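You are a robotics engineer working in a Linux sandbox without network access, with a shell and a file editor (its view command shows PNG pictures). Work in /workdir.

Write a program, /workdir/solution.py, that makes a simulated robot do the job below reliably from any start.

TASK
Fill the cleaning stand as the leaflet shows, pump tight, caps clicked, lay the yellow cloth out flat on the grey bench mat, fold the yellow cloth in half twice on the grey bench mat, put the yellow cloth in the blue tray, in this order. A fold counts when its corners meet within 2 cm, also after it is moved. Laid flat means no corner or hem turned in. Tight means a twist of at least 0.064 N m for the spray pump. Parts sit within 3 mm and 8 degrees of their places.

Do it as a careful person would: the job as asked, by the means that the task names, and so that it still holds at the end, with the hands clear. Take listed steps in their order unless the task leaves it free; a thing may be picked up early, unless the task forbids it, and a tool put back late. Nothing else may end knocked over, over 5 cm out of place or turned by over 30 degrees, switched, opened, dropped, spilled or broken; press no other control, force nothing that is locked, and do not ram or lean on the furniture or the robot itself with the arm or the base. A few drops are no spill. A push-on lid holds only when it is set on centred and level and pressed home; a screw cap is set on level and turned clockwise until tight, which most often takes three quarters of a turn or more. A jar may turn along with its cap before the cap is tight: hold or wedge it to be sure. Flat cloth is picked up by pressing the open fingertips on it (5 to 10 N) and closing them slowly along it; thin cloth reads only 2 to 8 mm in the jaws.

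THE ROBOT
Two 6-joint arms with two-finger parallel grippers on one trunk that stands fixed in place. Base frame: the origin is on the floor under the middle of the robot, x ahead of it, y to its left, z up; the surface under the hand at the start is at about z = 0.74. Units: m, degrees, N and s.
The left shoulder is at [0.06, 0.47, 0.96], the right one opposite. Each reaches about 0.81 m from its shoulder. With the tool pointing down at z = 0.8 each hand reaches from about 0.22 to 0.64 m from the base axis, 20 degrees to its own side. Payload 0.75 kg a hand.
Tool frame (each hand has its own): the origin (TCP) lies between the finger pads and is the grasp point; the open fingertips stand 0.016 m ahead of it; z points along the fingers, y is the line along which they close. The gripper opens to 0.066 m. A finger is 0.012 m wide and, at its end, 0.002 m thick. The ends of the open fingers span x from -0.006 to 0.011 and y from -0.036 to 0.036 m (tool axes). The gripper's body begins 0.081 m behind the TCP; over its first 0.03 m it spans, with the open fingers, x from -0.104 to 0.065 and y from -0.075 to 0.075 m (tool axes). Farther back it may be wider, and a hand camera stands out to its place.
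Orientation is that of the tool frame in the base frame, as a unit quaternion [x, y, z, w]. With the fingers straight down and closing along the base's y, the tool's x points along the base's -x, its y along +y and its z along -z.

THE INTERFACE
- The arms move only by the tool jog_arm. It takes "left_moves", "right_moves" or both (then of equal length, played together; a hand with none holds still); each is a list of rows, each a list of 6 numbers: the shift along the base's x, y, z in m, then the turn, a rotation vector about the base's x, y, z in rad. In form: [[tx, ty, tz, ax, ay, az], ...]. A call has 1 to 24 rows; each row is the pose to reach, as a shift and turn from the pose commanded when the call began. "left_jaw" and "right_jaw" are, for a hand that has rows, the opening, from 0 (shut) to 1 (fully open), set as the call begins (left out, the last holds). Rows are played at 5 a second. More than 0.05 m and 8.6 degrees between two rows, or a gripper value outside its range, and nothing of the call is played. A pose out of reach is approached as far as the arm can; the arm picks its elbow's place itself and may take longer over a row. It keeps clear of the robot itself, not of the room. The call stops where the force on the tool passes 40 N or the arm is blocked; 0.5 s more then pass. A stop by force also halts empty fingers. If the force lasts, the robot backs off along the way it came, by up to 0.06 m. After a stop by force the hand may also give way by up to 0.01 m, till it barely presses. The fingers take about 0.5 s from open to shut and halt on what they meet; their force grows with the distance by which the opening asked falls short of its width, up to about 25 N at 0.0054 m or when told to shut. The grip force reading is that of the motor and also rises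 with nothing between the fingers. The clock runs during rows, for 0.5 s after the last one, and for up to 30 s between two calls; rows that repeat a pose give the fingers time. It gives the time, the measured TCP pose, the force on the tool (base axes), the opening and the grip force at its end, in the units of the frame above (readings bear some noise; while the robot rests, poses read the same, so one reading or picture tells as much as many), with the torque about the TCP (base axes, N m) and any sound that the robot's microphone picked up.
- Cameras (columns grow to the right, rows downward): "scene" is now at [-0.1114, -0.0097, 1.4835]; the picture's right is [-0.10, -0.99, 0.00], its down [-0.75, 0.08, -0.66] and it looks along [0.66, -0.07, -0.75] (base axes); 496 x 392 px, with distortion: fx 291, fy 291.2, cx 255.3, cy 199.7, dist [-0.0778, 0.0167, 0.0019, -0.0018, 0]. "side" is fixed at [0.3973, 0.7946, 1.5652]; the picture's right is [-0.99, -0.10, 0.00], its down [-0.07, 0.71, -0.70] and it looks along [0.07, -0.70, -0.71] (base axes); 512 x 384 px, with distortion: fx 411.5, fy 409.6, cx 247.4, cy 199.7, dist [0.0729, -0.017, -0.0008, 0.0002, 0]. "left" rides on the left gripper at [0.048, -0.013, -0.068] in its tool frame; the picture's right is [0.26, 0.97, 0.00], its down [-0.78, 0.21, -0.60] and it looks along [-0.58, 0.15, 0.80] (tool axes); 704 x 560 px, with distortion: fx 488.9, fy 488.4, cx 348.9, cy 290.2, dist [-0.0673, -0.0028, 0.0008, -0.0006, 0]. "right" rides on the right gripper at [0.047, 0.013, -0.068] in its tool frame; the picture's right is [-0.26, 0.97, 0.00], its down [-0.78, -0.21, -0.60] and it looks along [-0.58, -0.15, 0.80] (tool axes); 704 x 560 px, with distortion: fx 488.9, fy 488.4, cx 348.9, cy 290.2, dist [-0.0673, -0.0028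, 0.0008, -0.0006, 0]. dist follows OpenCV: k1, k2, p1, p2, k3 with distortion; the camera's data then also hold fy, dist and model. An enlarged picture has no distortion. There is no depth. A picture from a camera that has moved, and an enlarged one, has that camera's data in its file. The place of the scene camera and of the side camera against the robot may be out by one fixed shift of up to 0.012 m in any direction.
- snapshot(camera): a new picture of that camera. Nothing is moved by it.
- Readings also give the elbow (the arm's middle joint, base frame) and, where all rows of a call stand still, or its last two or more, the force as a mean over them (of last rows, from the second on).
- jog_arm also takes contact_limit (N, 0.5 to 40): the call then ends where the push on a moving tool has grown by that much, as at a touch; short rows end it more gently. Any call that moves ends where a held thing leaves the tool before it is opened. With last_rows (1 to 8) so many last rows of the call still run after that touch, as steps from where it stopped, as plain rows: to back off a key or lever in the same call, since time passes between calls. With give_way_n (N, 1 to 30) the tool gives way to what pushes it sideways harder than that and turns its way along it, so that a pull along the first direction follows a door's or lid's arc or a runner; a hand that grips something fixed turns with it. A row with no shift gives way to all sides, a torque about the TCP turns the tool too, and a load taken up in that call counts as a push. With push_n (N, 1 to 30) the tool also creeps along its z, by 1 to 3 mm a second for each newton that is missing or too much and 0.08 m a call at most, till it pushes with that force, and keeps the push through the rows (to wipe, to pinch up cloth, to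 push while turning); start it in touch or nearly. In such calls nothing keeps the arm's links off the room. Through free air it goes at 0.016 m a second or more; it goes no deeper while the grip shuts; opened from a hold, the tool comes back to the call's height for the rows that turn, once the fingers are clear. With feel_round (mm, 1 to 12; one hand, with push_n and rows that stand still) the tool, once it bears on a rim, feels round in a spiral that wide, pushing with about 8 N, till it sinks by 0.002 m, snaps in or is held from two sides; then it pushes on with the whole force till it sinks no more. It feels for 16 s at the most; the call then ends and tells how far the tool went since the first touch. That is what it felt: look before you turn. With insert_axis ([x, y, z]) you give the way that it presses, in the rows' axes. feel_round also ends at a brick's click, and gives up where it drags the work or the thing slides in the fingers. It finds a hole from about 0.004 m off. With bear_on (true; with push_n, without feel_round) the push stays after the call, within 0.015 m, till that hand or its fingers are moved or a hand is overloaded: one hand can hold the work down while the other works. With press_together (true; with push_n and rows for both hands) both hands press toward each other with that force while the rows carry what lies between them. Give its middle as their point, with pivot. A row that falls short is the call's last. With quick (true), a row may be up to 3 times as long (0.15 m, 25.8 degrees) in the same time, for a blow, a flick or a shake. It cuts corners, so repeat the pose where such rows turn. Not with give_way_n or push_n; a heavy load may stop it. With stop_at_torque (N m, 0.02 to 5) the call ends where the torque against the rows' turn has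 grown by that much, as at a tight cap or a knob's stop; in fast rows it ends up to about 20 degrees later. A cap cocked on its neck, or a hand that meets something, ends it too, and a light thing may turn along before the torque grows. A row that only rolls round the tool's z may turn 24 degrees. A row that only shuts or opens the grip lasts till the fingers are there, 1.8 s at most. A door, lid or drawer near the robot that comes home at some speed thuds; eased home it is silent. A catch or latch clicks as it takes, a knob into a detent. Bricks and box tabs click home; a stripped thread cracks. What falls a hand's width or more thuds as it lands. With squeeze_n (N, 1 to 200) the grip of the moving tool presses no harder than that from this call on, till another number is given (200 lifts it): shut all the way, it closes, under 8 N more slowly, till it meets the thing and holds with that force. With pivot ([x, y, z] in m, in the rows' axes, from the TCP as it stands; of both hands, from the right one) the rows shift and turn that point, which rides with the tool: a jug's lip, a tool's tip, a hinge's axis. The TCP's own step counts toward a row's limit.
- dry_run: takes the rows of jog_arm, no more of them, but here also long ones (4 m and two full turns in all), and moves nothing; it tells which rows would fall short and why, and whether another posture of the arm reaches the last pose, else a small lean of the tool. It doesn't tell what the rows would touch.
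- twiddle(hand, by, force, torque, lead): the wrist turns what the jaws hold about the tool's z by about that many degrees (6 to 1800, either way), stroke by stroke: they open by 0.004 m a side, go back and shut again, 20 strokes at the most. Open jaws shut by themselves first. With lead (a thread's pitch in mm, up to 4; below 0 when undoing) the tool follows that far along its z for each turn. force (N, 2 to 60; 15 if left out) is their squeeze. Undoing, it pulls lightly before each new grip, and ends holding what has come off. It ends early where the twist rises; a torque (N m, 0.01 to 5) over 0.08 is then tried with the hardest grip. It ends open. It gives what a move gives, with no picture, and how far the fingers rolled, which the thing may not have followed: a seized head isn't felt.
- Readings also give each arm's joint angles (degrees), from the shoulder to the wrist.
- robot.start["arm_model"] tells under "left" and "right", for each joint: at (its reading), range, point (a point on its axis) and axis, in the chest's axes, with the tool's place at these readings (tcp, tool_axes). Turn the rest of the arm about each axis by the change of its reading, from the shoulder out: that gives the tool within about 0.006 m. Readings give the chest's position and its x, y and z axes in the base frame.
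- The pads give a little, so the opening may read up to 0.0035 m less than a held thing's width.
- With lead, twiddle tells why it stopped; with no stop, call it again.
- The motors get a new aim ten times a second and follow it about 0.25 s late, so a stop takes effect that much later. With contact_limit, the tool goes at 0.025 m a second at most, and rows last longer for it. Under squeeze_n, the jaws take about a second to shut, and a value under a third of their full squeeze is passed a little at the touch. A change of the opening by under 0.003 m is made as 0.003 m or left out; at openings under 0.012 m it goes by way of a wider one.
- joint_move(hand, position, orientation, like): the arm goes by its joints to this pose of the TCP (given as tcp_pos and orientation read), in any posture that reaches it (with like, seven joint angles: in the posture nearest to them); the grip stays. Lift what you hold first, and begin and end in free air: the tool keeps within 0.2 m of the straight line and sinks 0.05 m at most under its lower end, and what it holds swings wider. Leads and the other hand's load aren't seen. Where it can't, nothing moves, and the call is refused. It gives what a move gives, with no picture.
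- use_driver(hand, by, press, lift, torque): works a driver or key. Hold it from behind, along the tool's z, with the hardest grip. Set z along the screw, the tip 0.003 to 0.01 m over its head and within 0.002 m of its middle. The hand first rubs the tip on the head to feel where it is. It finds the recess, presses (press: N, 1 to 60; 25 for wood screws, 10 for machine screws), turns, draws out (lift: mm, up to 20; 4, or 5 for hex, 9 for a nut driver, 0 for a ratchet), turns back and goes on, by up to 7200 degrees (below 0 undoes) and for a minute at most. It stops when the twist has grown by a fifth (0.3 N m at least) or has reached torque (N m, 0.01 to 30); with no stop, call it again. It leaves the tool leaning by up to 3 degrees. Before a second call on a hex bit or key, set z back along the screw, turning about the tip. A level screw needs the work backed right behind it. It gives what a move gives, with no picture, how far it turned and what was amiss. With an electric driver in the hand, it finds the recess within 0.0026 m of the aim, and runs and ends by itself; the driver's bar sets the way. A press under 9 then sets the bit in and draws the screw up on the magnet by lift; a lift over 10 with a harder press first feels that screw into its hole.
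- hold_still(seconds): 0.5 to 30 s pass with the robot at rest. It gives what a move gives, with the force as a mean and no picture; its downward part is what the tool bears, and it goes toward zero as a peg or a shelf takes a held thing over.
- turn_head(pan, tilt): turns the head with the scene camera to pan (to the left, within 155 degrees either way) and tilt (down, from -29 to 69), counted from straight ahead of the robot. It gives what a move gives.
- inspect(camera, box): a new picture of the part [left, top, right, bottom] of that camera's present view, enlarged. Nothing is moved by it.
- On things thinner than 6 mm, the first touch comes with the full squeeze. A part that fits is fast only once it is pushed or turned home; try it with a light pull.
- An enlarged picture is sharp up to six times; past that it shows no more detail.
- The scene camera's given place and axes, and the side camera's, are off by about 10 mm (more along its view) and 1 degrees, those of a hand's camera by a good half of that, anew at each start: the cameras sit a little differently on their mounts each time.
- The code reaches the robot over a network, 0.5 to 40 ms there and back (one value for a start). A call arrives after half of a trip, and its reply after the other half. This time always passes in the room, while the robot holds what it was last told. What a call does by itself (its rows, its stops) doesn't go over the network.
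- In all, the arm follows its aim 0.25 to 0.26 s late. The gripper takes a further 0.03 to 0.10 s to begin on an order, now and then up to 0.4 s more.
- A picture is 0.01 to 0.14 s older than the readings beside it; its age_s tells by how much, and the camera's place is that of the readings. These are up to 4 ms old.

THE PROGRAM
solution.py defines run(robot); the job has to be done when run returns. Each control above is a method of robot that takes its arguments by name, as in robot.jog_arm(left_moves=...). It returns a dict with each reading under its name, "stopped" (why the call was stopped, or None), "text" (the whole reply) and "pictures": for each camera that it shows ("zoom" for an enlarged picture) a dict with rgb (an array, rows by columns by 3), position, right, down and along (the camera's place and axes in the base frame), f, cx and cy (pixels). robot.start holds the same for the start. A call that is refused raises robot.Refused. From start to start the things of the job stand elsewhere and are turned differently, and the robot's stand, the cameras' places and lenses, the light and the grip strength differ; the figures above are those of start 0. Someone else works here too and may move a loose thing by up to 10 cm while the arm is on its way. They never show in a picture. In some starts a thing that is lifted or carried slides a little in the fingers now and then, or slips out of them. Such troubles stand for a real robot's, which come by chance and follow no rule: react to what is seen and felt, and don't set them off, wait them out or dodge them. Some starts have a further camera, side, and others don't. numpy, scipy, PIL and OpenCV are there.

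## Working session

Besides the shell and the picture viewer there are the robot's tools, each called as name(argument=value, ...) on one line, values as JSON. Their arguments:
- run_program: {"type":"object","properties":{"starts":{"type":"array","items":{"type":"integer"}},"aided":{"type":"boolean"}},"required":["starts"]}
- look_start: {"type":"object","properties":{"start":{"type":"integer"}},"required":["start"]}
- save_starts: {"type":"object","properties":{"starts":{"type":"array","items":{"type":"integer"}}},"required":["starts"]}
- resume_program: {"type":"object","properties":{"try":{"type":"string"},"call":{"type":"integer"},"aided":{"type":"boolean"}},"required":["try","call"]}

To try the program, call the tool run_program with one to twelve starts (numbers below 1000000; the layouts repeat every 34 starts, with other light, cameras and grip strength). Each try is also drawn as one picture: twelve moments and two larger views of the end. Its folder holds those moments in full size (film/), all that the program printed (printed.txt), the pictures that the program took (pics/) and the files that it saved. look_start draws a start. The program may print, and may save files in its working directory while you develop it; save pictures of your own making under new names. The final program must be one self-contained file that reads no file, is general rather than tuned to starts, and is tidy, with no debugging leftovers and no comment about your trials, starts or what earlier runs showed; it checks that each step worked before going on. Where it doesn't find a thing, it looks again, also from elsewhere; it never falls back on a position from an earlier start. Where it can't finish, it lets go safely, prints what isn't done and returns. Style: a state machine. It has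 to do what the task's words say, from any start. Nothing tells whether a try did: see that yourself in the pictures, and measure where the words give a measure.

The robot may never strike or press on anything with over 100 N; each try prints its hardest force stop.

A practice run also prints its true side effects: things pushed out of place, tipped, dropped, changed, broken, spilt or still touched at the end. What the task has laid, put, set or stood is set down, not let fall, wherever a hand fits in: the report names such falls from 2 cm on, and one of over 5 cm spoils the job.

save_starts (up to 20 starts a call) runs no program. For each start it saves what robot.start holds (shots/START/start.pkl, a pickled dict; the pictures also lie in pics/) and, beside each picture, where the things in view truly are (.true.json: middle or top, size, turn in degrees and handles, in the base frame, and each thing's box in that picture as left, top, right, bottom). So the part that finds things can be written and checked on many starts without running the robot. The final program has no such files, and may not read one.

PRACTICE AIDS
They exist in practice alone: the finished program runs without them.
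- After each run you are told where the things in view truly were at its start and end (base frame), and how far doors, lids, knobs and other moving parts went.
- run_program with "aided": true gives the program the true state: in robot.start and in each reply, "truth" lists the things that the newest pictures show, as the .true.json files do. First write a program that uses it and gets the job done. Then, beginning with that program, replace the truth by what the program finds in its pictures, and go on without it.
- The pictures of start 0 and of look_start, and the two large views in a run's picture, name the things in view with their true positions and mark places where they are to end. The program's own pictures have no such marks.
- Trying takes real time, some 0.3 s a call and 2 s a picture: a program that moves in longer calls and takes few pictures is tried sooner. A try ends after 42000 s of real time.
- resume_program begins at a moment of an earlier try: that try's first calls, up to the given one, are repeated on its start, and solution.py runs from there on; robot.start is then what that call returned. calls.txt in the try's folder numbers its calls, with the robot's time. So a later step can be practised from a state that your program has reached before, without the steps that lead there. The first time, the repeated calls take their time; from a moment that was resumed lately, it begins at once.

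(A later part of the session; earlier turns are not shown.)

```bash
cd /workdir/dev; cat t_insp.py; echo ------; cat t_ev.py; echo ------; cat t_p2.py; echo -----; cat e_probe.py; echo ----; cat dv.py
```

```text
from t_ev import *
ims=[];lab=[]
for d in sorted(glob.glob(f'/workdir/runs/024_start*')):
    E=events(d); R=None
    for e in E:
        if e['tag']!='inspected': continue
        R=R or Run(d.split('/')[-1]); C=e['C']
        for n in e['data'][:2]:
            v=R.view(int(n)); im=bgr(v); c=v.project(C.mean(0)); r=int(0.05/v.pixel_size(C.mean(0)[None])[0])
            M=np.array([[200/r,0,200-c[0]*200/r],[0,200/r,200-c[1]*200/r]]); im=cv2.warpAffine(im,M,(400,400),flags=cv2.INTER_CUBIC)
            for k,p in enumerate(v.project(C[np.argsort(C[:,2])])): cv2.circle(im,tuple(np.rint(M@np.r_[p,1]).astype(int)),2,[(255,0,0),(0,160,0),(0,0,255),(255,0,255)][k],-1)
            ims.append(im); lab.append('%s:%d'%(d[-2:],n))
cv2.imwrite('/tmp/m.png',mont(ims,4,400,lab))
------
"""fold geometry from events.pkl: t_ev.py RUN.."""
import sys,glob,pickle
from dv import *
np.set_printoptions(precision=0,suppress=True,linewidth=240)
def events(d):
    try: f=open(d+'/events.pkl','rb')
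    except OSError: return []
    E=[]
    while True:
        try: E.append(pickle.load(f))
        except EOFError: return E
def folds(run):
    for d in sorted(glob.glob(f'/workdir/runs/{run}_start*')):
        cur=None
        for e in events(d):
            if e['tag']=='corners': cur=dict(dir=d.split('/')[-1],corners=e,ends=[],layers=e['folds'])
            elif cur is not None:
                if e['tag']=='ends': cur['ends'].append(e)
                else: cur[e['tag']]=e
                if e['tag']=='judge':
                    if 'folded' in cur: yield cur
                    cur=None
def spread(C): return length((C[:,None]-C[None])[...,:2]).max()*1e3
if __name__=='__main__':
  FF=[r for run in sys.argv[1:] for r in folds(run)]
  for r in FF:
    if r['layers']!=1: continue
    c0,cf,cj=r['corners']['C'],r['folded']['C'],r['judge']['C']; seen=r['corners']['data']
    H=[int(length((c0-c)[:,:2]).argmin()) for c in seen]; rest=[i for i in range(4) if i not in H]; Ly=[rest[int(length(c0[rest]-c0[i]).argmin())] for i in H]
    bias=seen-c0[H]; bias[:,2]=0; ends=r['folded']['ends']; al=unit(ends[1]-ends[0]); way=np.cross(al,UP); F=np.array([al,way])*1e3
    f=lambda v:(v@F.T).ravel(); T=np.array([r['folded']['tips'][h][0] for h in HANDS]); fl=np.array([r['folded']['flap'][h] for h in HANDS])*1e3
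    rel=(cj[H]-T+bias)@F.T; rel[:,0]+=fl[:,1]; rel[:,1]-=fl[:,0]
    st=''.join('HS'[int(r['taken']['C'][i][2]-r['taken']['tips'][h][0][2]>0.012)] for h,i in zip(HANDS,H))
    print(r['dir'][9:],r['judge']['n'],st,'F1 top-ly',f(cj[H]-cj[Ly]),'d',length((cj[H]-cj[Ly])[:,:2])*1e3,'sighterr',f(ends-r['ends'][-1]['C'][Ly]-bias),'lymv',f(r['ends'][-1]['C'][Ly]-r['ends'][0]['C'][Ly]),f(cf[Ly]-r['ends'][-1]['C'][Ly]),f(cj[Ly]-cf[Ly]),'c-tip',rel.ravel(),'flap',fl[:,0],'z',cj[H,2]*1e3-740)
  for r in FF:
    if r['layers']!=2: continue
    c0,cf,cj=r['corners']['C'],r['folded']['C'],r['judge']['C']; seen=r['corners']['data'][1]
    o=np.argsort(length((c0-seen)[:,:2])); O,I=sorted(o[:2],key=lambda i:c0[i,2]); B,T=sorted(o[2:],key=lambda i:c0[i,2])
    ends=r['folded']['ends']; al=unit(ends[1]-ends[0]); way=np.cross(UP,al); F=np.array([way,al])*1e3; f=lambda v:F@v
    bias=f(seen)-np.array([min(f(c0[O])[0],f(c0[I])[0]),max(f(c0[O])[1],f(c0[I])[1])]); cl=r['ends'][-1]['C']
    serr=f(ends[1])-bias-np.maximum(f(cl[B]),f(cl[T])); tip=r['folded']['tips']['right'][0]; fl=np.array(r['folded']['flap']['right'])*1e3
    print(r['dir'][9:],r['judge']['n'],'F2 I-O0',f(c0[I]-c0[O]),'T-B0',f(c0[T]-c0[B]),'w',np.array(list(r['taken']['w'].values()))*1e3,'bias',bias,'sighterr',serr,'Bmv',f(cl[B]-r['ends'][0]['C'][B]),f(cf[B]-cl[B]),f(cj[B]-cf[B]),'after-B: T',f(cj[T]-cj[B]),'I',f(cj[I]-cj[B]),'O',f(cj[O]-cj[B]),'I,O-tip-flap',f(cj[I]-tip)+bias-[fl[0],-fl[1]],f(cj[O]-tip)+bias-[fl[0],-fl[1]],'max %.0f'%spread(cj))
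------
"""t_p2.py RUN..: the right hand's pinch for the second fold"""
from t_ev import *
import re
for run in sys.argv[1:]:
  for d in sorted(glob.glob(f'/workdir/runs/{run}_start*')):
    E=events(d); R=None
    for k,e in enumerate(E):
        if e['tag']!='corners' or e['folds']!=2: continue
        tk=[x for x in E[k:] if x['tag']=='taken']
        if not tk: continue
        tk=tk[0]; R=R or Run(d.split('/')[-1]); c0=e['C']; seen=e['data']
        o=np.argsort(length((c0-seen[1])[:,:2])); O,I=sorted(o[:2],key=lambda i:c0[i,2])
        al=unit(seen[1]-seen[0]); way=np.cross(UP,al); F=np.array([way,al,UP])*1e3; f=lambda v:F@v
        ns=[n for n in range(e['n'],tk['n']+1)]; W=np.array([R.w[n]['right'] for n in ns]); n0=[n for n in ns if R.w[n]['right']>0.048][-1]
        t=R.tool(n0,'right'); tips=[t.world(FINGERTIP+LEFT*s*R.w[n0]['right']/2) for s in(-1,1)]; tips.sort(key=lambda p:p@way)
        tp=tk['tips']['right'][0]
        print(d[14:],tk['n'],'w %.1f'%(tk['w']['right']*1e3),'I-O',f(c0[I]-c0[O]),'seen-O',f(seen[1]-c0[O])[:2],'outer',f(tips[0]-at_height(seen[1],TABLE)),'inner',f(tips[1]-at_height(seen[1],TABLE)),'tilt %.0f'%(angle_between(t.R[:,2],-UP)/DEG),'Fz %.0f'%R.L[n0][1]['right_contact_force'][2],'O,I-tip',f(tk['C'][O]-tp),f(tk['C'][I]-tp),'widths',W[ns.index(n0):]*1e3,'x %.0f'%(seen[1][0]*1e3))
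-----
def cloth_truth(tag):
    t=TAP.truth.get('yellow cloth')
    if not t: return
    C=np.array(t['own_corners']); D=length(C[:,None]-C[None])
    note('  TRUE',tag,'open',t['lies_open'],'top',t['top_z'],(C*1e3).ravel().round().astype(int),'d01 12 23 30 02 13',(D[[0,1,2,3,0,1],[1,2,3,0,2,3]]*1e3).round().astype(int))
def probe(tag,name=None):
    c,b=JOB.cell,JOB.bench
    if tag=='survey':
        v=np.r_[c.calibration.values,c.calibration.rise]; note('  rise',v[30]*1e3); pickle.dump(v,open('cal.pkl','wb')); save(b)
        note('  found',[(n[-6:],((t.point(t.shape.height/2)-TAP.truth[n]['centre'])*1e3).round(1).tolist()) for n,t in b.things.items() if n in TAP.truth and n in PARTS],'missing',set(PARTS)-set(b.things))
    elif tag=='error':
        if not isinstance(name,Trouble): note('BUG',traceback.format_exc()[-600:])
    elif tag=='twist':
        T=TAP.last['left_wrist_torque']; a=c.arms['left']; lag=(a.aim-a.q)[5]/DEG
        c.view('scene',b.things['spray bottle'].point(0.06),0.07); p,bo=TAP.truth.get('spray pump'),TAP.truth.get('spray bottle')
        if p and bo: note('  TRUE twist Tz',T[2],'lag %.2f'%lag,'pump',p['yaw'],'bottle',bo['yaw'],'rel',(p['yaw']-bo['yaw']+180)%360-180,'z',p['centre'][2],bo['centre'][2],'tilt',p['tilt'],bo['tilt'])
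    elif tag=='mounted':
        save(b)
        if TAP.truth: note('  TRUE',name,tru(name),tru(MOUNTS[name][0]))
    else:
        F=JOB.folder; ev=dict(tag=tag,n=TAP.n,folds=JOB.folds_made,tips={h:(F.tip(h).p,F.tip(h).R) for h in HANDS},w={h:a.width for h,a in c.arms.items()})
        if tag=='folded': ev.update(ends=name[1],flap={h:(p.flap,p.beside) for h,p in name[0].items()})
        elif name is not None: ev['data']=np.array(name)
        if tag=='judge': save(b)
        elif tag=='released':
            for h in HANDS:
                if length(c.arms[h].pose.p-PARKED[h].p)>0.05: c.view(h)
        elif tag in ('folded','stack up','stack down','hang') and TAP.truth:
            tips=[a.pose.p for h,a in c.arms.items() if h in F.holding]
            pts=np.array(tips+[np.array(p) for p in TAP.truth['yellow cloth']['own_corners']]+[at_height(p,TABLE) for p in tips])
            c.view('scene',pts,0.05)
        t=TAP.truth.get('yellow cloth') if TAP.truth else None
        if t: ev['C']=np.array(t['own_corners'])
        if tag in ('judge','laid','hang','stack up','stack down'): cloth_truth(tag)
        pickle.dump(ev,open('events.pkl','ab'))
----
"""offline helpers: views from a run's log"""
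import build,pickle,cv2,numpy as np
from harness import read_log
from mont import mont
sol=build.load(); globals().update({k:v for k,v in sol.__dict__.items() if not k.startswith('__')})
class Run:
    def __init__(s,name,cal=None):
        s.dir='/workdir/runs/'+name; s.L=read_log(s.dir); s.cal=Calibration(); v=pickle.load(open(cal or s.dir+'/cal.pkl','rb')); s.cal.values=v[:30]; s.cal.rise=v[30:].sum()
        s.q=[]; q={}; s.T=[]; T={}; s.w=[]; w={}
        for n,e in s.L:
            for h in HANDS:
                if h+'_tcp_pos' in e: q[h]=read_joints(h,e); w[h]=e[h+'_grip_width']
            for t in e.get('truth',[]): T[t['name']]=t
            s.q.append(dict(q)); s.T.append(dict(T)); s.w.append(dict(w))
    def tool(s,n,h): return s.cal.tool_pose(h,s.q[n][h])
    def view(s,n):
        e=s.L[n][1]; cam=e['args']['camera']; p=dict(list(e['pics'].values())[0]); p['rgb']=np.ascontiguousarray(cv2.imread(s.dir+'/img/%04d.png'%n)[...,::-1])
        bs=given_pose(p) if cam=='scene' else s.q[n][cam]; return View(p,cam,bs,s.cal.camera_pose(cam,bs))
    def shots(s): return [n for n,(name,e) in enumerate(s.L) if name in('snapshot','inspect')]
def draw(im,v,pts,col=(0,0,255),closed=False,k=1):
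    cv2.polylines(im,[np.rint(((v.project(np.asarray(pts))+0.5)*k-0.5)*16).astype(np.int32)],closed,col,1,cv2.LINE_AA,4)
def bgr(v,k=1,g=1):
    im=np.ascontiguousarray((255*(v.rgb[...,::-1]/255)**g).astype(np.uint8)); return im if k==1 else cv2.resize(im,None,fx=k,fy=k,interpolation=cv2.INTER_CUBIC)
def masked(R,n):
    v=R.view(n); P=[]
    for h in HANDS:
        p=arm_pieces(h,R.q[n][h]+R.cal.offsets(h),R.w[n][h]); P+=p[:6] if h==v.camera else p
    hide_pieces(v,[p-UP*R.cal.rise for p in P]); return v
def dots(im,v,th,col=(0,0,255),k=1,others=()):
    for p in (v.project(th.edges(v,others)[0])+0.5)*k-0.5: cv2.circle(im,tuple(np.rint(p*16).astype(int)),10,col,-1,cv2.LINE_AA,4)

def shape_of(n): return PARTS[n].shape if n in PARTS else FIXTURES[n][0] if n in FIXTURES else POST if n=='post' else LEAFLET
def restored(f):
    b=Bench(None); d=pickle.load(open(f,'rb')); b.things={n:Thing(shape_of(n),Pose(*v)) for n,v in d['things'].items()}; b.mounted=d['mounted']; b.mat=d['mat']; b.heap=d['heap']; return b
```

```bash
cd /workdir/dev; python3 t_ev.py 028 2>&1 | tail -60; python3 t_p2.py 028 | tail -30; python3 t_p2.py 024 | tail -30
```

```text
144 345 HH F1 top-ly [11.  1.  7. -4.] d [11.  8.] sighterr [ 4. -1.  3. -3.] lymv [-0. -3.  0.  2.] [-0. -1.  0.  1.] [0. 0. 0. 0.] c-tip [-3. -3. -7. -2.] flap [35. 36.] z [11.  8.]
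146 415 HS F1 top-ly [19. 11. 11. -6.] d [22. 13.] sighterr [ 1.  2.  0. -1.] lymv [-0. -7.  1.  4.] [-0. -1. -1.  3.] [-1.  0.  0.  1.] c-tip [ 6.  3. -2. -7.] flap [35. 35.] z [14. 15.]
173 385 SS F1 top-ly [17. 12.  6. -6.] d [21.  8.] sighterr [ 3. -1.  2. -4.] lymv [-0. -5.  1.  4.] [0. 0. 0. 0.] [0. 0. 0. 0.] c-tip [ 5. 10. -7. -7.] flap [35. 36.] z [13. 17.]
195 711 HH F1 top-ly [15.  3. 10. -4.] d [15. 11.] sighterr [1. 2. 4. 1.] lymv [-0. -2.  0.  0.] [0. 0. 0. 1.] [0. 0. 0. 0.] c-tip [ 3. -0. -3. -7.] flap [34. 36.] z [11. 10.]
45 416 HH F1 top-ly [13.  3.  4. -3.] d [13.  5.] sighterr [-0. -1.  3. -2.] lymv [-0. -2.  0.  2.] [-0. -1.  1.  1.] [-1.  0.  0.  0.] c-tip [ 0. -1. -8. -6.] flap [36. 37.] z [14. 10.]
52 572 HH F1 top-ly [15.  9.  7. -1.] d [17.  7.] sighterr [-2.  4.  4.  6.] lymv [-1. -2.  0.  1.] [2. 2. 0. 1.] [-1. -1.  0.  0.] c-tip [  6.   3.  -6. -10.] flap [35. 35.] z [ 8. 14.]
52 698 HH F1 top-ly [18.  9.  1. -3.] d [21.  4.] sighterr [-1.  3.  2.  3.] lymv [-1. -2.  0.  1.] [0. 1. 0. 0.] [0. 0. 0. 0.] c-tip [  7.   5. -12. -11.] flap [36. 35.] z [ 7. 11.]
69 429 HH F1 top-ly [12.  4. 10. -5.] d [13. 11.] sighterr [1. 1. 8. 1.] lymv [ 0. -6. -0.  4.] [ 0. -1.  1.  2.] [ 0.  0. -0.  2.] c-tip [ 1. -2. -6. -5.] flap [35. 35.] z [9. 9.]
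84 417 SH F1 top-ly [19. 15. 11. -6.] d [24. 12.] sighterr [ 1.  2.  4. -1.] lymv [ 1. -8.  1.  8.] [-0. -2.  0.  2.] [0. 1. 0. 0.] c-tip [ 5. 10. -4. -7.] flap [35. 36.] z [11.  9.]
84 717 SS F1 top-ly [ 20.   5.  14. -12.] d [21. 18.] sighterr [ 2.  2.  6. -1.] lymv [ 0. -4.  1.  4.] [ 0. -2.  1.  1.] [-0.  1. -0.  1.] c-tip [  6.  -2.  -1. -13.] flap [36. 35.] z [17.  7.]
98 374 SH F1 top-ly [13.  0.  7. -5.] d [13.  9.] sighterr [-1.  4.  3. -0.] lymv [-0. -2.  0.  3.] [ 1. -1.  1.  1.] [0. 0. 0. 0.] c-tip [ 4. -7. -7. -9.] flap [35. 36.] z [15. 10.]
98 668 HH F1 top-ly [13.  3.  6. -4.] d [13.  7.] sighterr [ 0. -1.  2.  1.] lymv [ 0. -2. -0.  4.] [ 0.  0. -0.  1.] [0. 0. 0. 0.] c-tip [ 3.  0. -6. -8.] flap [35. 35.] z [10.  9.]
144 378 F2 I-O0 [11.  0.] T-B0 [ 7. -4.] w [10.  8.] bias [ 3. -1.] sighterr [-0. -7.] Bmv [-2.  0.] [0. 0.] [0. 0.] after-B: T [ 7. -5.] I [ 6. -9.] O [-10.  -9.] I,O-tip-flap [-9. -7.] [-25.  -7.] max 17
146 498 F2 I-O0 [15. 10.] T-B0 [10. -8.] w [7. 6.] bias [-0.  1.] sighterr [-0. -1.] Bmv [-4.  1.] [0. 0.] [0. 0.] after-B: T [11. -8.] I [13. -2.] O [ 2. -6.] I,O-tip-flap [-5. -4.] [-15.  -8.] max 14
173 416 F2 I-O0 [17. 13.] T-B0 [ 6. -6.] w [8. 9.] bias [-4. -0.] sighterr [ 3. -3.] Bmv [0. 0.] [0. 0.] [0. 0.] after-B: T [ 9. -5.] I [8. 4.] O [ 6. -9.] I,O-tip-flap [-12.   2.] [-15. -11.] max 13
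45 447 F2 I-O0 [13.  2.] T-B0 [ 4. -3.] w [4. 6.] bias [3. 0.] sighterr [-0. -3.] Bmv [-2.  3.] [0. 0.] [0. 0.] after-B: T [ 1. -3.] I [-7. -2.] O [-24.  -3.] I,O-tip-flap [-19.  -2.] [-36.  -3.] max 25
69 460 F2 I-O0 [12.  3.] T-B0 [10. -6.] w [11.  6.] bias [ 6. -0.] sighterr [ 1. -2.] Bmv [-2.  0.] [0. 0.] [0. 0.] after-B: T [ 9. -4.] I [10.  0.] O [-1. -2.] I,O-tip-flap [-10.  -1.] [-21.  -4.] max 11
84 500 F2 I-O0 [ 6. 17.] T-B0 [ 6. -5.] w [9. 6.] bias [3. 0.] sighterr [ 2. -4.] Bmv [-3.  4.] [0. 0.] [0. 0.] after-B: T [ 7. -4.] I [3. 2.] O [-12. -15.] I,O-tip-flap [-16.   2.] [-31. -15.] max 23
98 405 F2 I-O0 [13. -0.] T-B0 [ 7. -6.] w [6. 9.] bias [1. 1.] sighterr [  3. -10.] Bmv [-6.  7.] [0. 0.] [0. 0.] after-B: T [ 7. -6.] I [ 3. -7.] O [-11.  -8.] I,O-tip-flap [-15.  -1.] [-29.  -2.] max 17
98 699 F2 I-O0 [13.  3.] T-B0 [ 6. -4.] w [6. 9.] bias [1. 1.] sighterr [ 2. -3.] Bmv [-5.  3.] [0. 0.] [0. 0.] after-B: T [ 6. -5.] I [1. 2.] O [-16.  -6.] I,O-tip-flap [-17.   2.] [-34.  -6.] max 22
028_start144 358 w 7.7 I-O [11.  1.  8.] seen-O [ 3. -1.] outer [ -2. -18.   5.] inner [ 53. -31.  18.] tilt 33 Fz 9 O,I-tip [-3. 17. -5.] [-4. 23.  5.] widths [58. 38. 18.  8.  8.] x 258
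028_start146 426 w 4.3 I-O [20. 11.  8.] seen-O [-3. 11.] outer [ -4. -25.   3.] inner [ 54. -25.  17.] tilt 33 Fz 2 O,I-tip [-3. 10. 11.] [ 1. 22. 10.] widths [59. 39. 16.  5.  4.] x 297
028_start146 452 w 3.9 I-O [19. 11.  9.] seen-O [-1. 10.] outer [ -3. -24.   3.] inner [ 55. -21.  16.] tilt 32 Fz 7 O,I-tip [-2. 11.  8.] [-1. 20. 11.] widths [59. 38. 16.  7.  4.] x 284
028_start146 478 w 6.2 I-O [15. 10.  6.] seen-O [-1. 10.] outer [ -4. -24.   3.] inner [ 54. -21.  16.] tilt 28 Fz 12 O,I-tip [-4. 12.  8.] [-6. 11. 26.] widths [59. 38. 17.  7.  6.] x 275
028_start173 396 w 9.4 I-O [17. 12.  0.] seen-O [-4. 12.] outer [ -3. -23.   4.] inner [ 54. -23.  17.] tilt 32 Fz 10 O,I-tip [-3.  8. 11.] [ 1. 13. 15.] widths [58. 38. 17.  9.  9.] x 296
028_start45 427 w 6.5 I-O [13.  2. 10.] seen-O [3. 2.] outer [ -5. -23.   3.] inner [ 52. -22.  15.] tilt 32 Fz 6 O,I-tip [-6. 17.  7.] [-5. 20. 18.] widths [58. 39. 16.  8.  6.] x 290
028_start69 440 w 6.5 I-O [12.  4.  6.] seen-O [6. 3.] outer [ -4. -23.   4.] inner [ 54. -22.  17.] tilt 23 Fz 18 O,I-tip [-9. 19. -4.] [-12.  21.  23.] widths [59. 39. 17.  7.  6.] x 295
028_start84 428 w 4.8 I-O [19. 15.  7.] seen-O [ 3. 14.] outer [ -4. -24.   2.] inner [ 53. -23.  15.] tilt 32 Fz 5 O,I-tip [-6.  6.  9.] [-5. 20. 15.] widths [59. 38. 17.  6.  5.] x 326
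028_start84 454 w 4.8 I-O [ 8. 15.  7.] seen-O [ 4. 16.] outer [ -5. -23.   2.] inner [ 52. -24.  15.] tilt 32 Fz 9 O,I-tip [-6.  5. 11.] [-8. 20. 23.] widths [59. 38. 17.  5.  5.] x 316
028_start84 480 w 6.2 I-O [ 6. 17.  6.] seen-O [ 3. 17.] outer [ -6. -24.   2.] inner [ 52. -24.  14.] tilt 32 Fz 4 O,I-tip [-6.  6. 10.] [-8. 23. 21.] widths [59. 38. 16.  7.  6.] x 299
028_start84 728 w 4.3 I-O [20.  5. 11.] seen-O [3. 6.] outer [ -4. -23.   2.] inner [ 53. -23.  15.] tilt 32 Fz 10 O,I-tip [-5. 12.  7.] [-4. 19. 15.] widths [59. 38. 16.  5.  4.] x 324
028_start98 385 w 9.2 I-O [13.  0. 12.] seen-O [1. 1.] outer [ -3. -24.   4.] inner [ 54. -23.  16.] tilt 32 Fz 8 O,I-tip [-6. 16.  4.] [-10.  16.  19.] widths [58. 39. 16. 10.  9.] x 324
028_start98 679 w 9.0 I-O [13.  3.  2.] seen-O [1. 4.] outer [ -4. -24.   3.] inner [ 53. -24.  16.] tilt 32 Fz 10 O,I-tip [-4. 12.  6.] [-9. 21. 11.] widths [59. 38. 16.  9.  9.] x 326
024_start46 343 w 6.7 I-O [ 8. -2.  8.] seen-O [-0.  0.] outer [ -3. -25.   4.] inner [ 48. -24.  17.] tilt 33 Fz 7 O,I-tip [-4. 20. -4.] [-6. 19. 25.] widths [52. 34. 16.  7.  7.] x 274
024_start46 567 w 7.0 I-O [ 9. -6.  6.] seen-O [-1.  2.] outer [ -4. -24.   4.] inner [ 47. -24.  17.] tilt 33 Fz 9 O,I-tip [-3. 19. -3.] [-6. 15. 23.] widths [52. 35. 15.  7.  7.] x 271
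024_start50 359 w 3.9 I-O [9. 5. 6.] seen-O [2. 5.] outer [ -2. -26.   3.] inner [ 49. -25.  15.] tilt 33 Fz 4 O,I-tip [-5. 17. -2.] [-8. 19. 21.] widths [52. 34. 15.  4.  4.] x 317
024_start50 387 w 6.0 I-O [1. 8. 5.] seen-O [2. 8.] outer [ -4. -23.   3.] inner [ 47. -21.  15.] tilt 33 Fz 10 O,I-tip [-8. 11. 15.] [-10.  16.  27.] widths [53. 35. 15.  6.  6.] x 305
024_start50 663 w 7.2 I-O [13.  2.  8.] seen-O [1. 1.] outer [ -2. -27.   4.] inner [ 49. -25.  17.] tilt 33 Fz 5 O,I-tip [-7. 21. -6.] [-7. 22. 22.] widths [52. 34. 15.  7.  7.] x 320
024_start62 577 w 4.2 I-O [ 8. -3.  7.] seen-O [-3. -1.] outer [ -3. -16.   3.] inner [ 46. -29.  15.] tilt 33 Fz 7 O,I-tip [ 6. 17.  4.] [3. 9. 7.] widths [52. 34. 16.  4.  4.] x 255
024_start64 510 w 6.5 I-O [12. -6.  4.] seen-O [-0.  3.] outer [ -4. -26.   3.] inner [ 48. -25.  16.] tilt 33 Fz 11 O,I-tip [-5. 19.  8.] [-3. 17. 18.] widths [53. 34. 16.  7.  6.] x 329
024_start64 742 w 5.4 I-O [ 6. -5.  7.] seen-O [0. 2.] outer [ -4. -23.   3.] inner [ 47. -23.  15.] tilt 33 Fz 9 O,I-tip [-6.  9. 15.] [-5. 17. 24.] widths [52. 34. 15.  5.  5.] x 316
024_start71 401 w 7.2 I-O [ 9. -3.  7.] seen-O [-4. -0.] outer [ -2. -18.   3.] inner [ 47. -31.  16.] tilt 33 Fz 10 O,I-tip [ 3. 17. -1.] [ 1. 17. 27.] widths [53. 33. 16.  7.  7.] x 263
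024_start71 586 w 7.6 I-O [ 8. -6.  6.] seen-O [-4. -1.] outer [ -3. -17.   4.] inner [ 44. -29.  16.] tilt 33 Fz 10 O,I-tip [ 3. 16. -1.] [ 0. 16. 27.] widths [50. 34. 15.  8.  8.] x 262
024_start90 368 w 7.4 I-O [11. -8.  6.] seen-O [ 5. -1.] outer [ -2. -24.   3.] inner [ 48. -24.  16.] tilt 29 Fz 4 O,I-tip [-15.  20.  -7.] [-12.  19.  23.] widths [52. 32. 16.  8.  7.] x 270
024_start90 593 w 3.9 I-O [16.  2.  8.] seen-O [ 4. -1.] outer [ -4. -17.   3.] inner [ 46. -31.  16.] tilt 33 Fz 12 O,I-tip [-2. 17.  1.] [-3. 23. 14.] widths [53. 34. 16.  8.  4.] x 264
```

```bash
cd /workdir/dev; python3 t_ev.py 024 2>&1 | tail -60; cat t_stow.py; python3 t_stow.py 024; python3 t_stow.py 028; diff ../parts_024/p85_cloth.py ../parts/p85_cloth.py | grep -n "LEAD\|FLAP_LOSS\|FOLD_PINCH" 
```

```text
46 332 HH F1 top-ly [ 8. -2. -0.  5.] d [8. 5.] sighterr [ 4.  0.  0. -3.] lymv [ 0. -1.  0.  0.] [ 0.  0. -0.  2.] [0. 0. 0. 0.] c-tip [-4.  0. -7. 10.] flap [35. 35.] z [11.  8.]
46 556 SS F1 top-ly [  9.  -6.   2. -12.] d [11. 12.] sighterr [ 2.  0. -2. -4.] lymv [0. 0. 0. 1.] [0. 0. 0. 1.] [0. 0. 0. 0.] c-tip [-0. -6. -4. -7.] flap [35. 36.] z [15. 13.]
50 347 HH F1 top-ly [ 9.  5.  3. -3.] d [10.  4.] sighterr [-0. -0.  4.  4.] lymv [0. 0. 0. 0.] [0. 0. 0. 0.] [0. 0. 0. 0.] c-tip [ 3.  6. -7. -7.] flap [35. 36.] z [ 9. 11.]
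50 652 HS F1 top-ly [13.  3.  9. -6.] d [13. 11.] sighterr [-1.  2. 10.  5.] lymv [-0. -3.  0.  2.] [-0. -1.  1. -0.] [0. 0. 0. 1.] c-tip [  5.   1.  -5. -10.] flap [36. 35.] z [11. 17.]
62 566 HH F1 top-ly [ 8. -3.  1. -5.] d [9. 5.] sighterr [ 2. -1. -0. -7.] lymv [ 0.  0. -0. -1.] [ 0.  0. -2.  5.] [ 0.  0. -0. -1.] c-tip [-3. -2. -7.  6.] flap [36. 35.] z [10. 13.]
64 498 HH F1 top-ly [ 12.  -6.   5. -10.] d [13. 11.] sighterr [1. 2. 2. 2.] lymv [-0. -6.  1.  5.] [ 1. -0.  0.  5.] [0. 0. 0. 1.] c-tip [ 5. -4. -4. -5.] flap [35. 36.] z [11. 12.]
64 731 HH F1 top-ly [ 6. -5.  2. -4.] d [8. 4.] sighterr [-1.  0.  3. -0.] lymv [-0. -4.  0.  3.] [-0. -1.  0.  1.] [-1.  0.  0.  0.] c-tip [-1. -6. -8. -3.] flap [36. 36.] z [14. 12.]
71 390 HH F1 top-ly [ 9. -3.  5. -7.] d [9. 9.] sighterr [ 1. -1.  1. -1.] lymv [0. 0. 0. 0.] [0. 0. 0. 0.] [0. 0. 0. 0.] c-tip [ 0. -1. -3. -5.] flap [34. 36.] z [10.  8.]
71 575 HH F1 top-ly [ 8. -6.  3. -6.] d [10.  7.] sighterr [1. 0. 0. 0.] lymv [0. 0. 0. 0.] [0. 0. 0. 0.] [0. 1. 0. 0.] c-tip [-3. -4. -4. -6.] flap [35. 35.] z [ 9. 10.]
78 504 HS F1 top-ly [ 8. -2.  0. -6.] d [8. 6.] sighterr [ 3.  2.  1. -3.] lymv [0. 0. 0. 0.] [1. 2. 0. 0.] [0. 0. 0. 0.] c-tip [-1. -0. -7. -4.] flap [35. 35.] z [13. 17.]
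90 356 HS F1 top-ly [ 11.  -8.  -1. -11.] d [14. 11.] sighterr [ 5. -2.  1. -4.] lymv [ 0. -1. -0.  2.] [ 0. -3.  1.  3.] [0. 0. 0. 0.] c-tip [-3. -5. -7. -3.] flap [35. 36.] z [ 9. 19.]
90 582 HH F1 top-ly [16.  2. 11. -8.] d [16. 14.] sighterr [3. 2. 9. 0.] lymv [-0. -3.  0.  3.] [-0. -3.  1.  3.] [0. 1. 1. 3.] c-tip [ 3.  1. -2. -2.] flap [34. 36.] z [12.  9.]
46 363 F2 I-O0 [ 8. -2.] T-B0 [-0.  5.] w [11.  7.] bias [-0.  0.] sighterr [ 0. -3.] Bmv [-2. -0.] [0. 0.] [0. 0.] after-B: T [3. 5.] I [ 3. -1.] O [-16.   2.] I,O-tip-flap [-2. -4.] [-21.  -1.] max 19
46 587 F2 I-O0 [ 9. -6.] T-B0 [  2. -12.] w [8. 7.] bias [-1.  2.] sighterr [ 2. -7.] Bmv [-5.  3.] [0. 0.] [0. 0.] after-B: T [  4. -14.] I [  1. -11.] O [-8. -7.] I,O-tip-flap [-7. -4.] [-16.  -0.] max 15
50 407 F2 I-O0 [1. 8.] T-B0 [ 3. -3.] w [8. 6.] bias [ 2. -0.] sighterr [2. 2.] Bmv [-14.   3.] [0. 0.] [0. 0.] after-B: T [ 3. -3.] I [-0. -1.] O [-13.  -5.] I,O-tip-flap [-6. -2.] [-19.  -6.] max 16
50 683 F2 I-O0 [13.  2.] T-B0 [ 9. -7.] w [9. 7.] bias [ 1. -1.] sighterr [ 4. -5.] Bmv [-3.  4.] [0. 0.] [0. 0.] after-B: T [ 8. -5.] I [-1. -7.] O [-8. -9.] I,O-tip-flap [-14.  -3.] [-20.  -5.] max 16
64 530 F2 I-O0 [12. -6.] T-B0 [  5. -10.] w [10.  6.] bias [-0.  3.] sighterr [ 4. -3.] Bmv [-1.  2.] [0. 0.] [-1.  0.] after-B: T [  3. -10.] I [ -1. -12.] O [-17.  -3.] I,O-tip-flap [ -8. -10.] [-24.  -1.] max 21
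71 421 F2 I-O0 [ 9. -3.] T-B0 [ 5. -7.] w [6. 7.] bias [-4. -0.] sighterr [ 1. -3.] Bmv [-2.  1.] [0. 0.] [0. 0.] after-B: T [ 5. -6.] I [ 3. -8.] O [-15.  -9.] I,O-tip-flap [-4. -6.] [-22.  -7.] max 20
71 606 F2 I-O0 [ 8. -6.] T-B0 [ 3. -6.] w [6. 8.] bias [-4. -1.] sighterr [ 1. -2.] Bmv [0. 1.] [0. 0.] [0. 0.] after-B: T [ 2. -7.] I [  1. -10.] O [-17.  -6.] I,O-tip-flap [-2. -9.] [-20.  -5.] max 19
90 388 F2 I-O0 [11. -8.] T-B0 [ -1. -11.] w [8. 7.] bias [ 5. -1.] sighterr [ 3. -6.] Bmv [-5.  4.] [0. 0.] [0. 0.] after-B: T [  3. -13.] I [ 1. -9.] O [-13.  -6.] I,O-tip-flap [-5. -3.] [-19.   1.] max 17
"""t_stow.py RUN..: the four corners before and after the stow, in the stack's frame (way of fold 2, open side)"""
from t_ev import *
import re
for run in sys.argv[1:]:
  for d in sorted(glob.glob(f'/workdir/runs/{run}_start*')):
    E=events(d)
    for k,e in enumerate(E):
        if e['tag']!='stack up': continue
        try: R=Run(d.split('/')[-1])
        except Exception: continue
        j0=[x for x in E[:k] if x['tag']=='judge'][-1]; j1=[x for x in E[k:] if x['tag']=='judge']
        if not j1: continue
        j1=j1[0]; C0=j0['C']; o=np.argsort(C0[:,2]); out=[]
        for j in (j0,j1):
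            O=Outline(masked(R,j['n']),4); q=O.quad(); C=j['C']; i=length((q-C.mean(0))[:,:2]).argmin()
            (cx,cy),(w,h),a=cv2.minAreaRect(O.points[:,:2].astype(np.float32)); diag=unit(at_height(C.mean(0)-[cx,cy,0],0))
            ax=[heading((a+90*m)*DEG) for m in range(4)]; way=max(ax,key=lambda v:v@(rot_z(45*DEG)@diag)); F=np.array([way,np.cross(way,UP)])*1e3
            out.append(((C[o]-C[o[0]])@F.T,spread(C),C[o,2]*1e3-740,np.sort([w,h])*1e3))
        tk=[x for x in E[:k] if x['tag']=='taken'][-1]; sd=[x for x in E[k:] if x['tag']=='stack down']
        print(d[14:],j1['n'],'before TIO',out[0][0][1:].ravel(),'%.0f'%out[0][1],'after',out[1][0][1:].ravel(),'%.0f'%out[1][1],'change',(out[1][0]-out[0][0])[1:].ravel(),'z',out[1][2],'size',out[0][3],out[1][3],'w %.1f'%(tk['w']['right']*1e3),'z taken',(tk['C'][o,2]-tk['tips']['right'][0][2])*1e3)
024_start46 621 before TIO [  3. -14.  -0. -11.  -9.  -6.] 15 after [  1. -14.  -1. -11. -10.  -1.] 17 change [-2.  0. -1.  0. -1.  5.] z [ 7. 12. 21. 30.] size [141. 160.] [148. 164.] w 8.9 z taken [ 1.  3. 15. 38.]
024_start50 714 before TIO [ 7. -5. -2. -7. -8. -9.] 16 after [  9.  -4.  -0. -11.  -8. -11.] 19 change [ 2.  2.  2. -4.  0. -3.] z [11. 20. 26. 37.] size [143. 158.] [147. 163.] w 8.7 z taken [ 8. 21. 21. 23.]
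024_start71 641 before TIO [  2.  -7.   1. -10. -17.  -6.] 19 after [ 12.  -3.   6.  -4. -10.   3.] 22 change [10.  4.  5.  6.  7.  9.] z [ 7. 12. 26. 33.] size [147. 153.] [151. 159.] w 8.7 z taken [ 5.  8. 29. 26.]
028_start144 415 before TIO [  7.  -5.   7.  -9.  -9. -10.] 17 after [13. -3. 13. -6.  0. -5.] 15 change [6. 1. 6. 2. 9. 5.] z [ 7. 13. 30. 34.] size [151. 154.] [154. 157.] w 8.4 z taken [ 1. 11. 28. 24.]
028_start146 534 before TIO [11. -9. 13. -3.  2. -6.] 14 after [ 17. -10.  21.  -0.  10.  -0.] 21 change [ 6. -1.  8.  3.  8.  6.] z [ 8. 12. 19. 32.] size [148. 161.] [154. 175.] w 8.6 z taken [ 3. 11. 30. 36.]
028_start173 453 before TIO [ 9. -6.  8.  3.  5. -9.] 13 after [ 12. -10.   9.   4.   6.  -8.] 16 change [ 4. -4.  1.  1.  1.  2.] z [ 8. 17. 17. 30.] size [147. 151.] [149. 163.] w 8.6 z taken [ 3. 16. 17. 37.]
028_start45 482 before TIO [  1.  -3.  -7.  -1. -24.  -1.] 25 after [  5.  -3.  -6.  -2. -26.  -1.] 31 change [ 4. -0.  1. -1. -2.  0.] z [ 7. 15. 21. 33.] size [145. 160.] [149. 171.] w 9.2 z taken [-1.  7. 27. 26.]
028_start45 518 before TIO [  5.  -3.  -6.  -2. -26.  -1.] 31 after [  7.  -3.  -6.  -4. -27.  -4.] 34 change [ 2.  1.  0. -3. -1. -4.] z [ 3.  9. 17. 30.] size [149. 171.] [150. 152.] w 9.5 z taken [-2.  7. 27. 28.]
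028_start69 494 before TIO [ 9. -5. 10.  0. -1. -2.] 11 after [14. -1. 13.  2.  2.  2.] 14 change [5. 3. 3. 1. 3. 4.] z [ 8. 13. 21. 32.] size [149. 151.] [151. 158.] w 9.2 z taken [ 4. 17. 31. 33.]
028_start84 534 before TIO [  6.  -5.   3.   1. -14. -14.] 23 after [  8.  -1.   3.   2. -17. -11.] 27 change [ 2.  4. -0.  0. -4.  2.] z [ 7. 12. 17. 39.] size [146. 149.] [151. 158.] w 9.8 z taken [-0.  6. 16. 19.]
028_start84 568 before TIO [  8.  -1.   3.   2. -17. -11.] 27 after [  7.  -2.   0.   0. -18. -13.] 28 change [-1. -1. -3. -2. -1. -2.] z [ 3.  8. 14. 34.] size [151. 158.] [144. 151.] w 9.8 z taken [-1.  7. 15. 25.]
028_start98 438 before TIO [  6.  -6.   3.  -8. -11.  -7.] 17 after [ 10.  -3.   5.  -3. -14.  -6.] 24 change [ 4.  3.  2.  4. -2.  1.] z [ 7. 12. 20. 41.] size [150. 152.] [151. 160.] w 8.5 z taken [-1.  6. 28. 28.]
028_start98 472 before TIO [ 10.  -3.   5.  -3. -14.  -6.] 24 after [  9.  -4.   3.  -5. -15.  -5.] 24 change [-1. -1. -2. -2. -1.  1.] z [ 3.  7. 16. 32.] size [151. 160.] [148. 151.] w 9.2 z taken [-2.  6. 29. 31.]
028_start98 733 before TIO [  5.  -6.   1.   2. -17.  -3.] 22 after [  9.  -2.   5.   3. -13.   4.] 22 change [4. 4. 3. 2. 4. 7.] z [ 7. 13. 20. 27.] size [149. 158.] [151. 160.] w 8.5 z taken [-2.  4. 30. 28.]
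154:< FOLD_PINCH = {1: (BITE, BESIDE, 0.008), 2: (0.048, 0.024, 0.005)}
155:< FLAP_LOSS = {1: 0.0, 2: 0.002}  # by how much the hem lands short of where it was pinched
157:> FOLD_PINCH = {1: (BITE, BESIDE, 0.008), 2: (0.054, 0.024, 0.005)}
158:> FLAP_LOSS = {1: 0.004, 2: 0.01}  # by how much the hem lands short of where it was pinched
165:< LEAD = 0.007
168:> LEAD = {1: 0.0105, 2: 0.004}
200:<         tips = {hand: at_height(end + along * (pinch.beside + LEAD * (layers == 1))
202:>         tips = {hand: at_height(end + along * (pinch.beside + LEAD[layers])
```

```bash
cd /workdir/dev; cat > t_insp.py <<'E'
"""t_insp.py RUN which(0..4,comma) [starts]: inspection pictures with true corners (B blue, T green, I red, O magenta)"""
from t_ev import *
ims=[];lab=[]; which=[int(k) for k in sys.argv[2].split(',')]; starts=sys.argv[3].split(',') if len(sys.argv)>3 else None
S=int(sys.argv[4]) if len(sys.argv)>4 else 360
for d in sorted(glob.glob(f'/workdir/runs/{sys.argv[1]}_start*')):
    if starts and d.split('start')[-1] not in starts: continue
    E=events(d); R=None
    for e in E:
        if e['tag']!='inspected': continue
        R=R or Run(d.split('/')[-1]); C=e['C']
        for w in which:
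            n=int(e['data'][w])
            if not n: ims.append(np.zeros((S,S,3),np.uint8)); lab.append('-'); continue
            v=R.view(n); im=bgr(v); c=v.project(C.mean(0)); r=int(0.055/v.pixel_size(C.mean(0)[None])[0]); h=S/2
            M=np.array([[h/r,0,h-c[0]*h/r],[0,h/r,h-c[1]*h/r]]); im=cv2.warpAffine(im,M,(S,S),flags=cv2.INTER_CUBIC)
            for k,p in enumerate(v.project(C[np.argsort(C[:,2])])): cv2.circle(im,tuple(np.rint(M@np.r_[p,1]).astype(int)),2,[(255,0,0),(0,160,0),(0,0,255),(255,0,255)][k],-1)
            ims.append(im); lab.append('%s:%d s%.0f'%(d.split('start')[-1],n,spread(C)))
cv2.imwrite('/tmp/m.png',mont(ims,1440//S,S,lab)); print(len(ims))
E
python3 t_insp.py 028 1
```

```text
16
```

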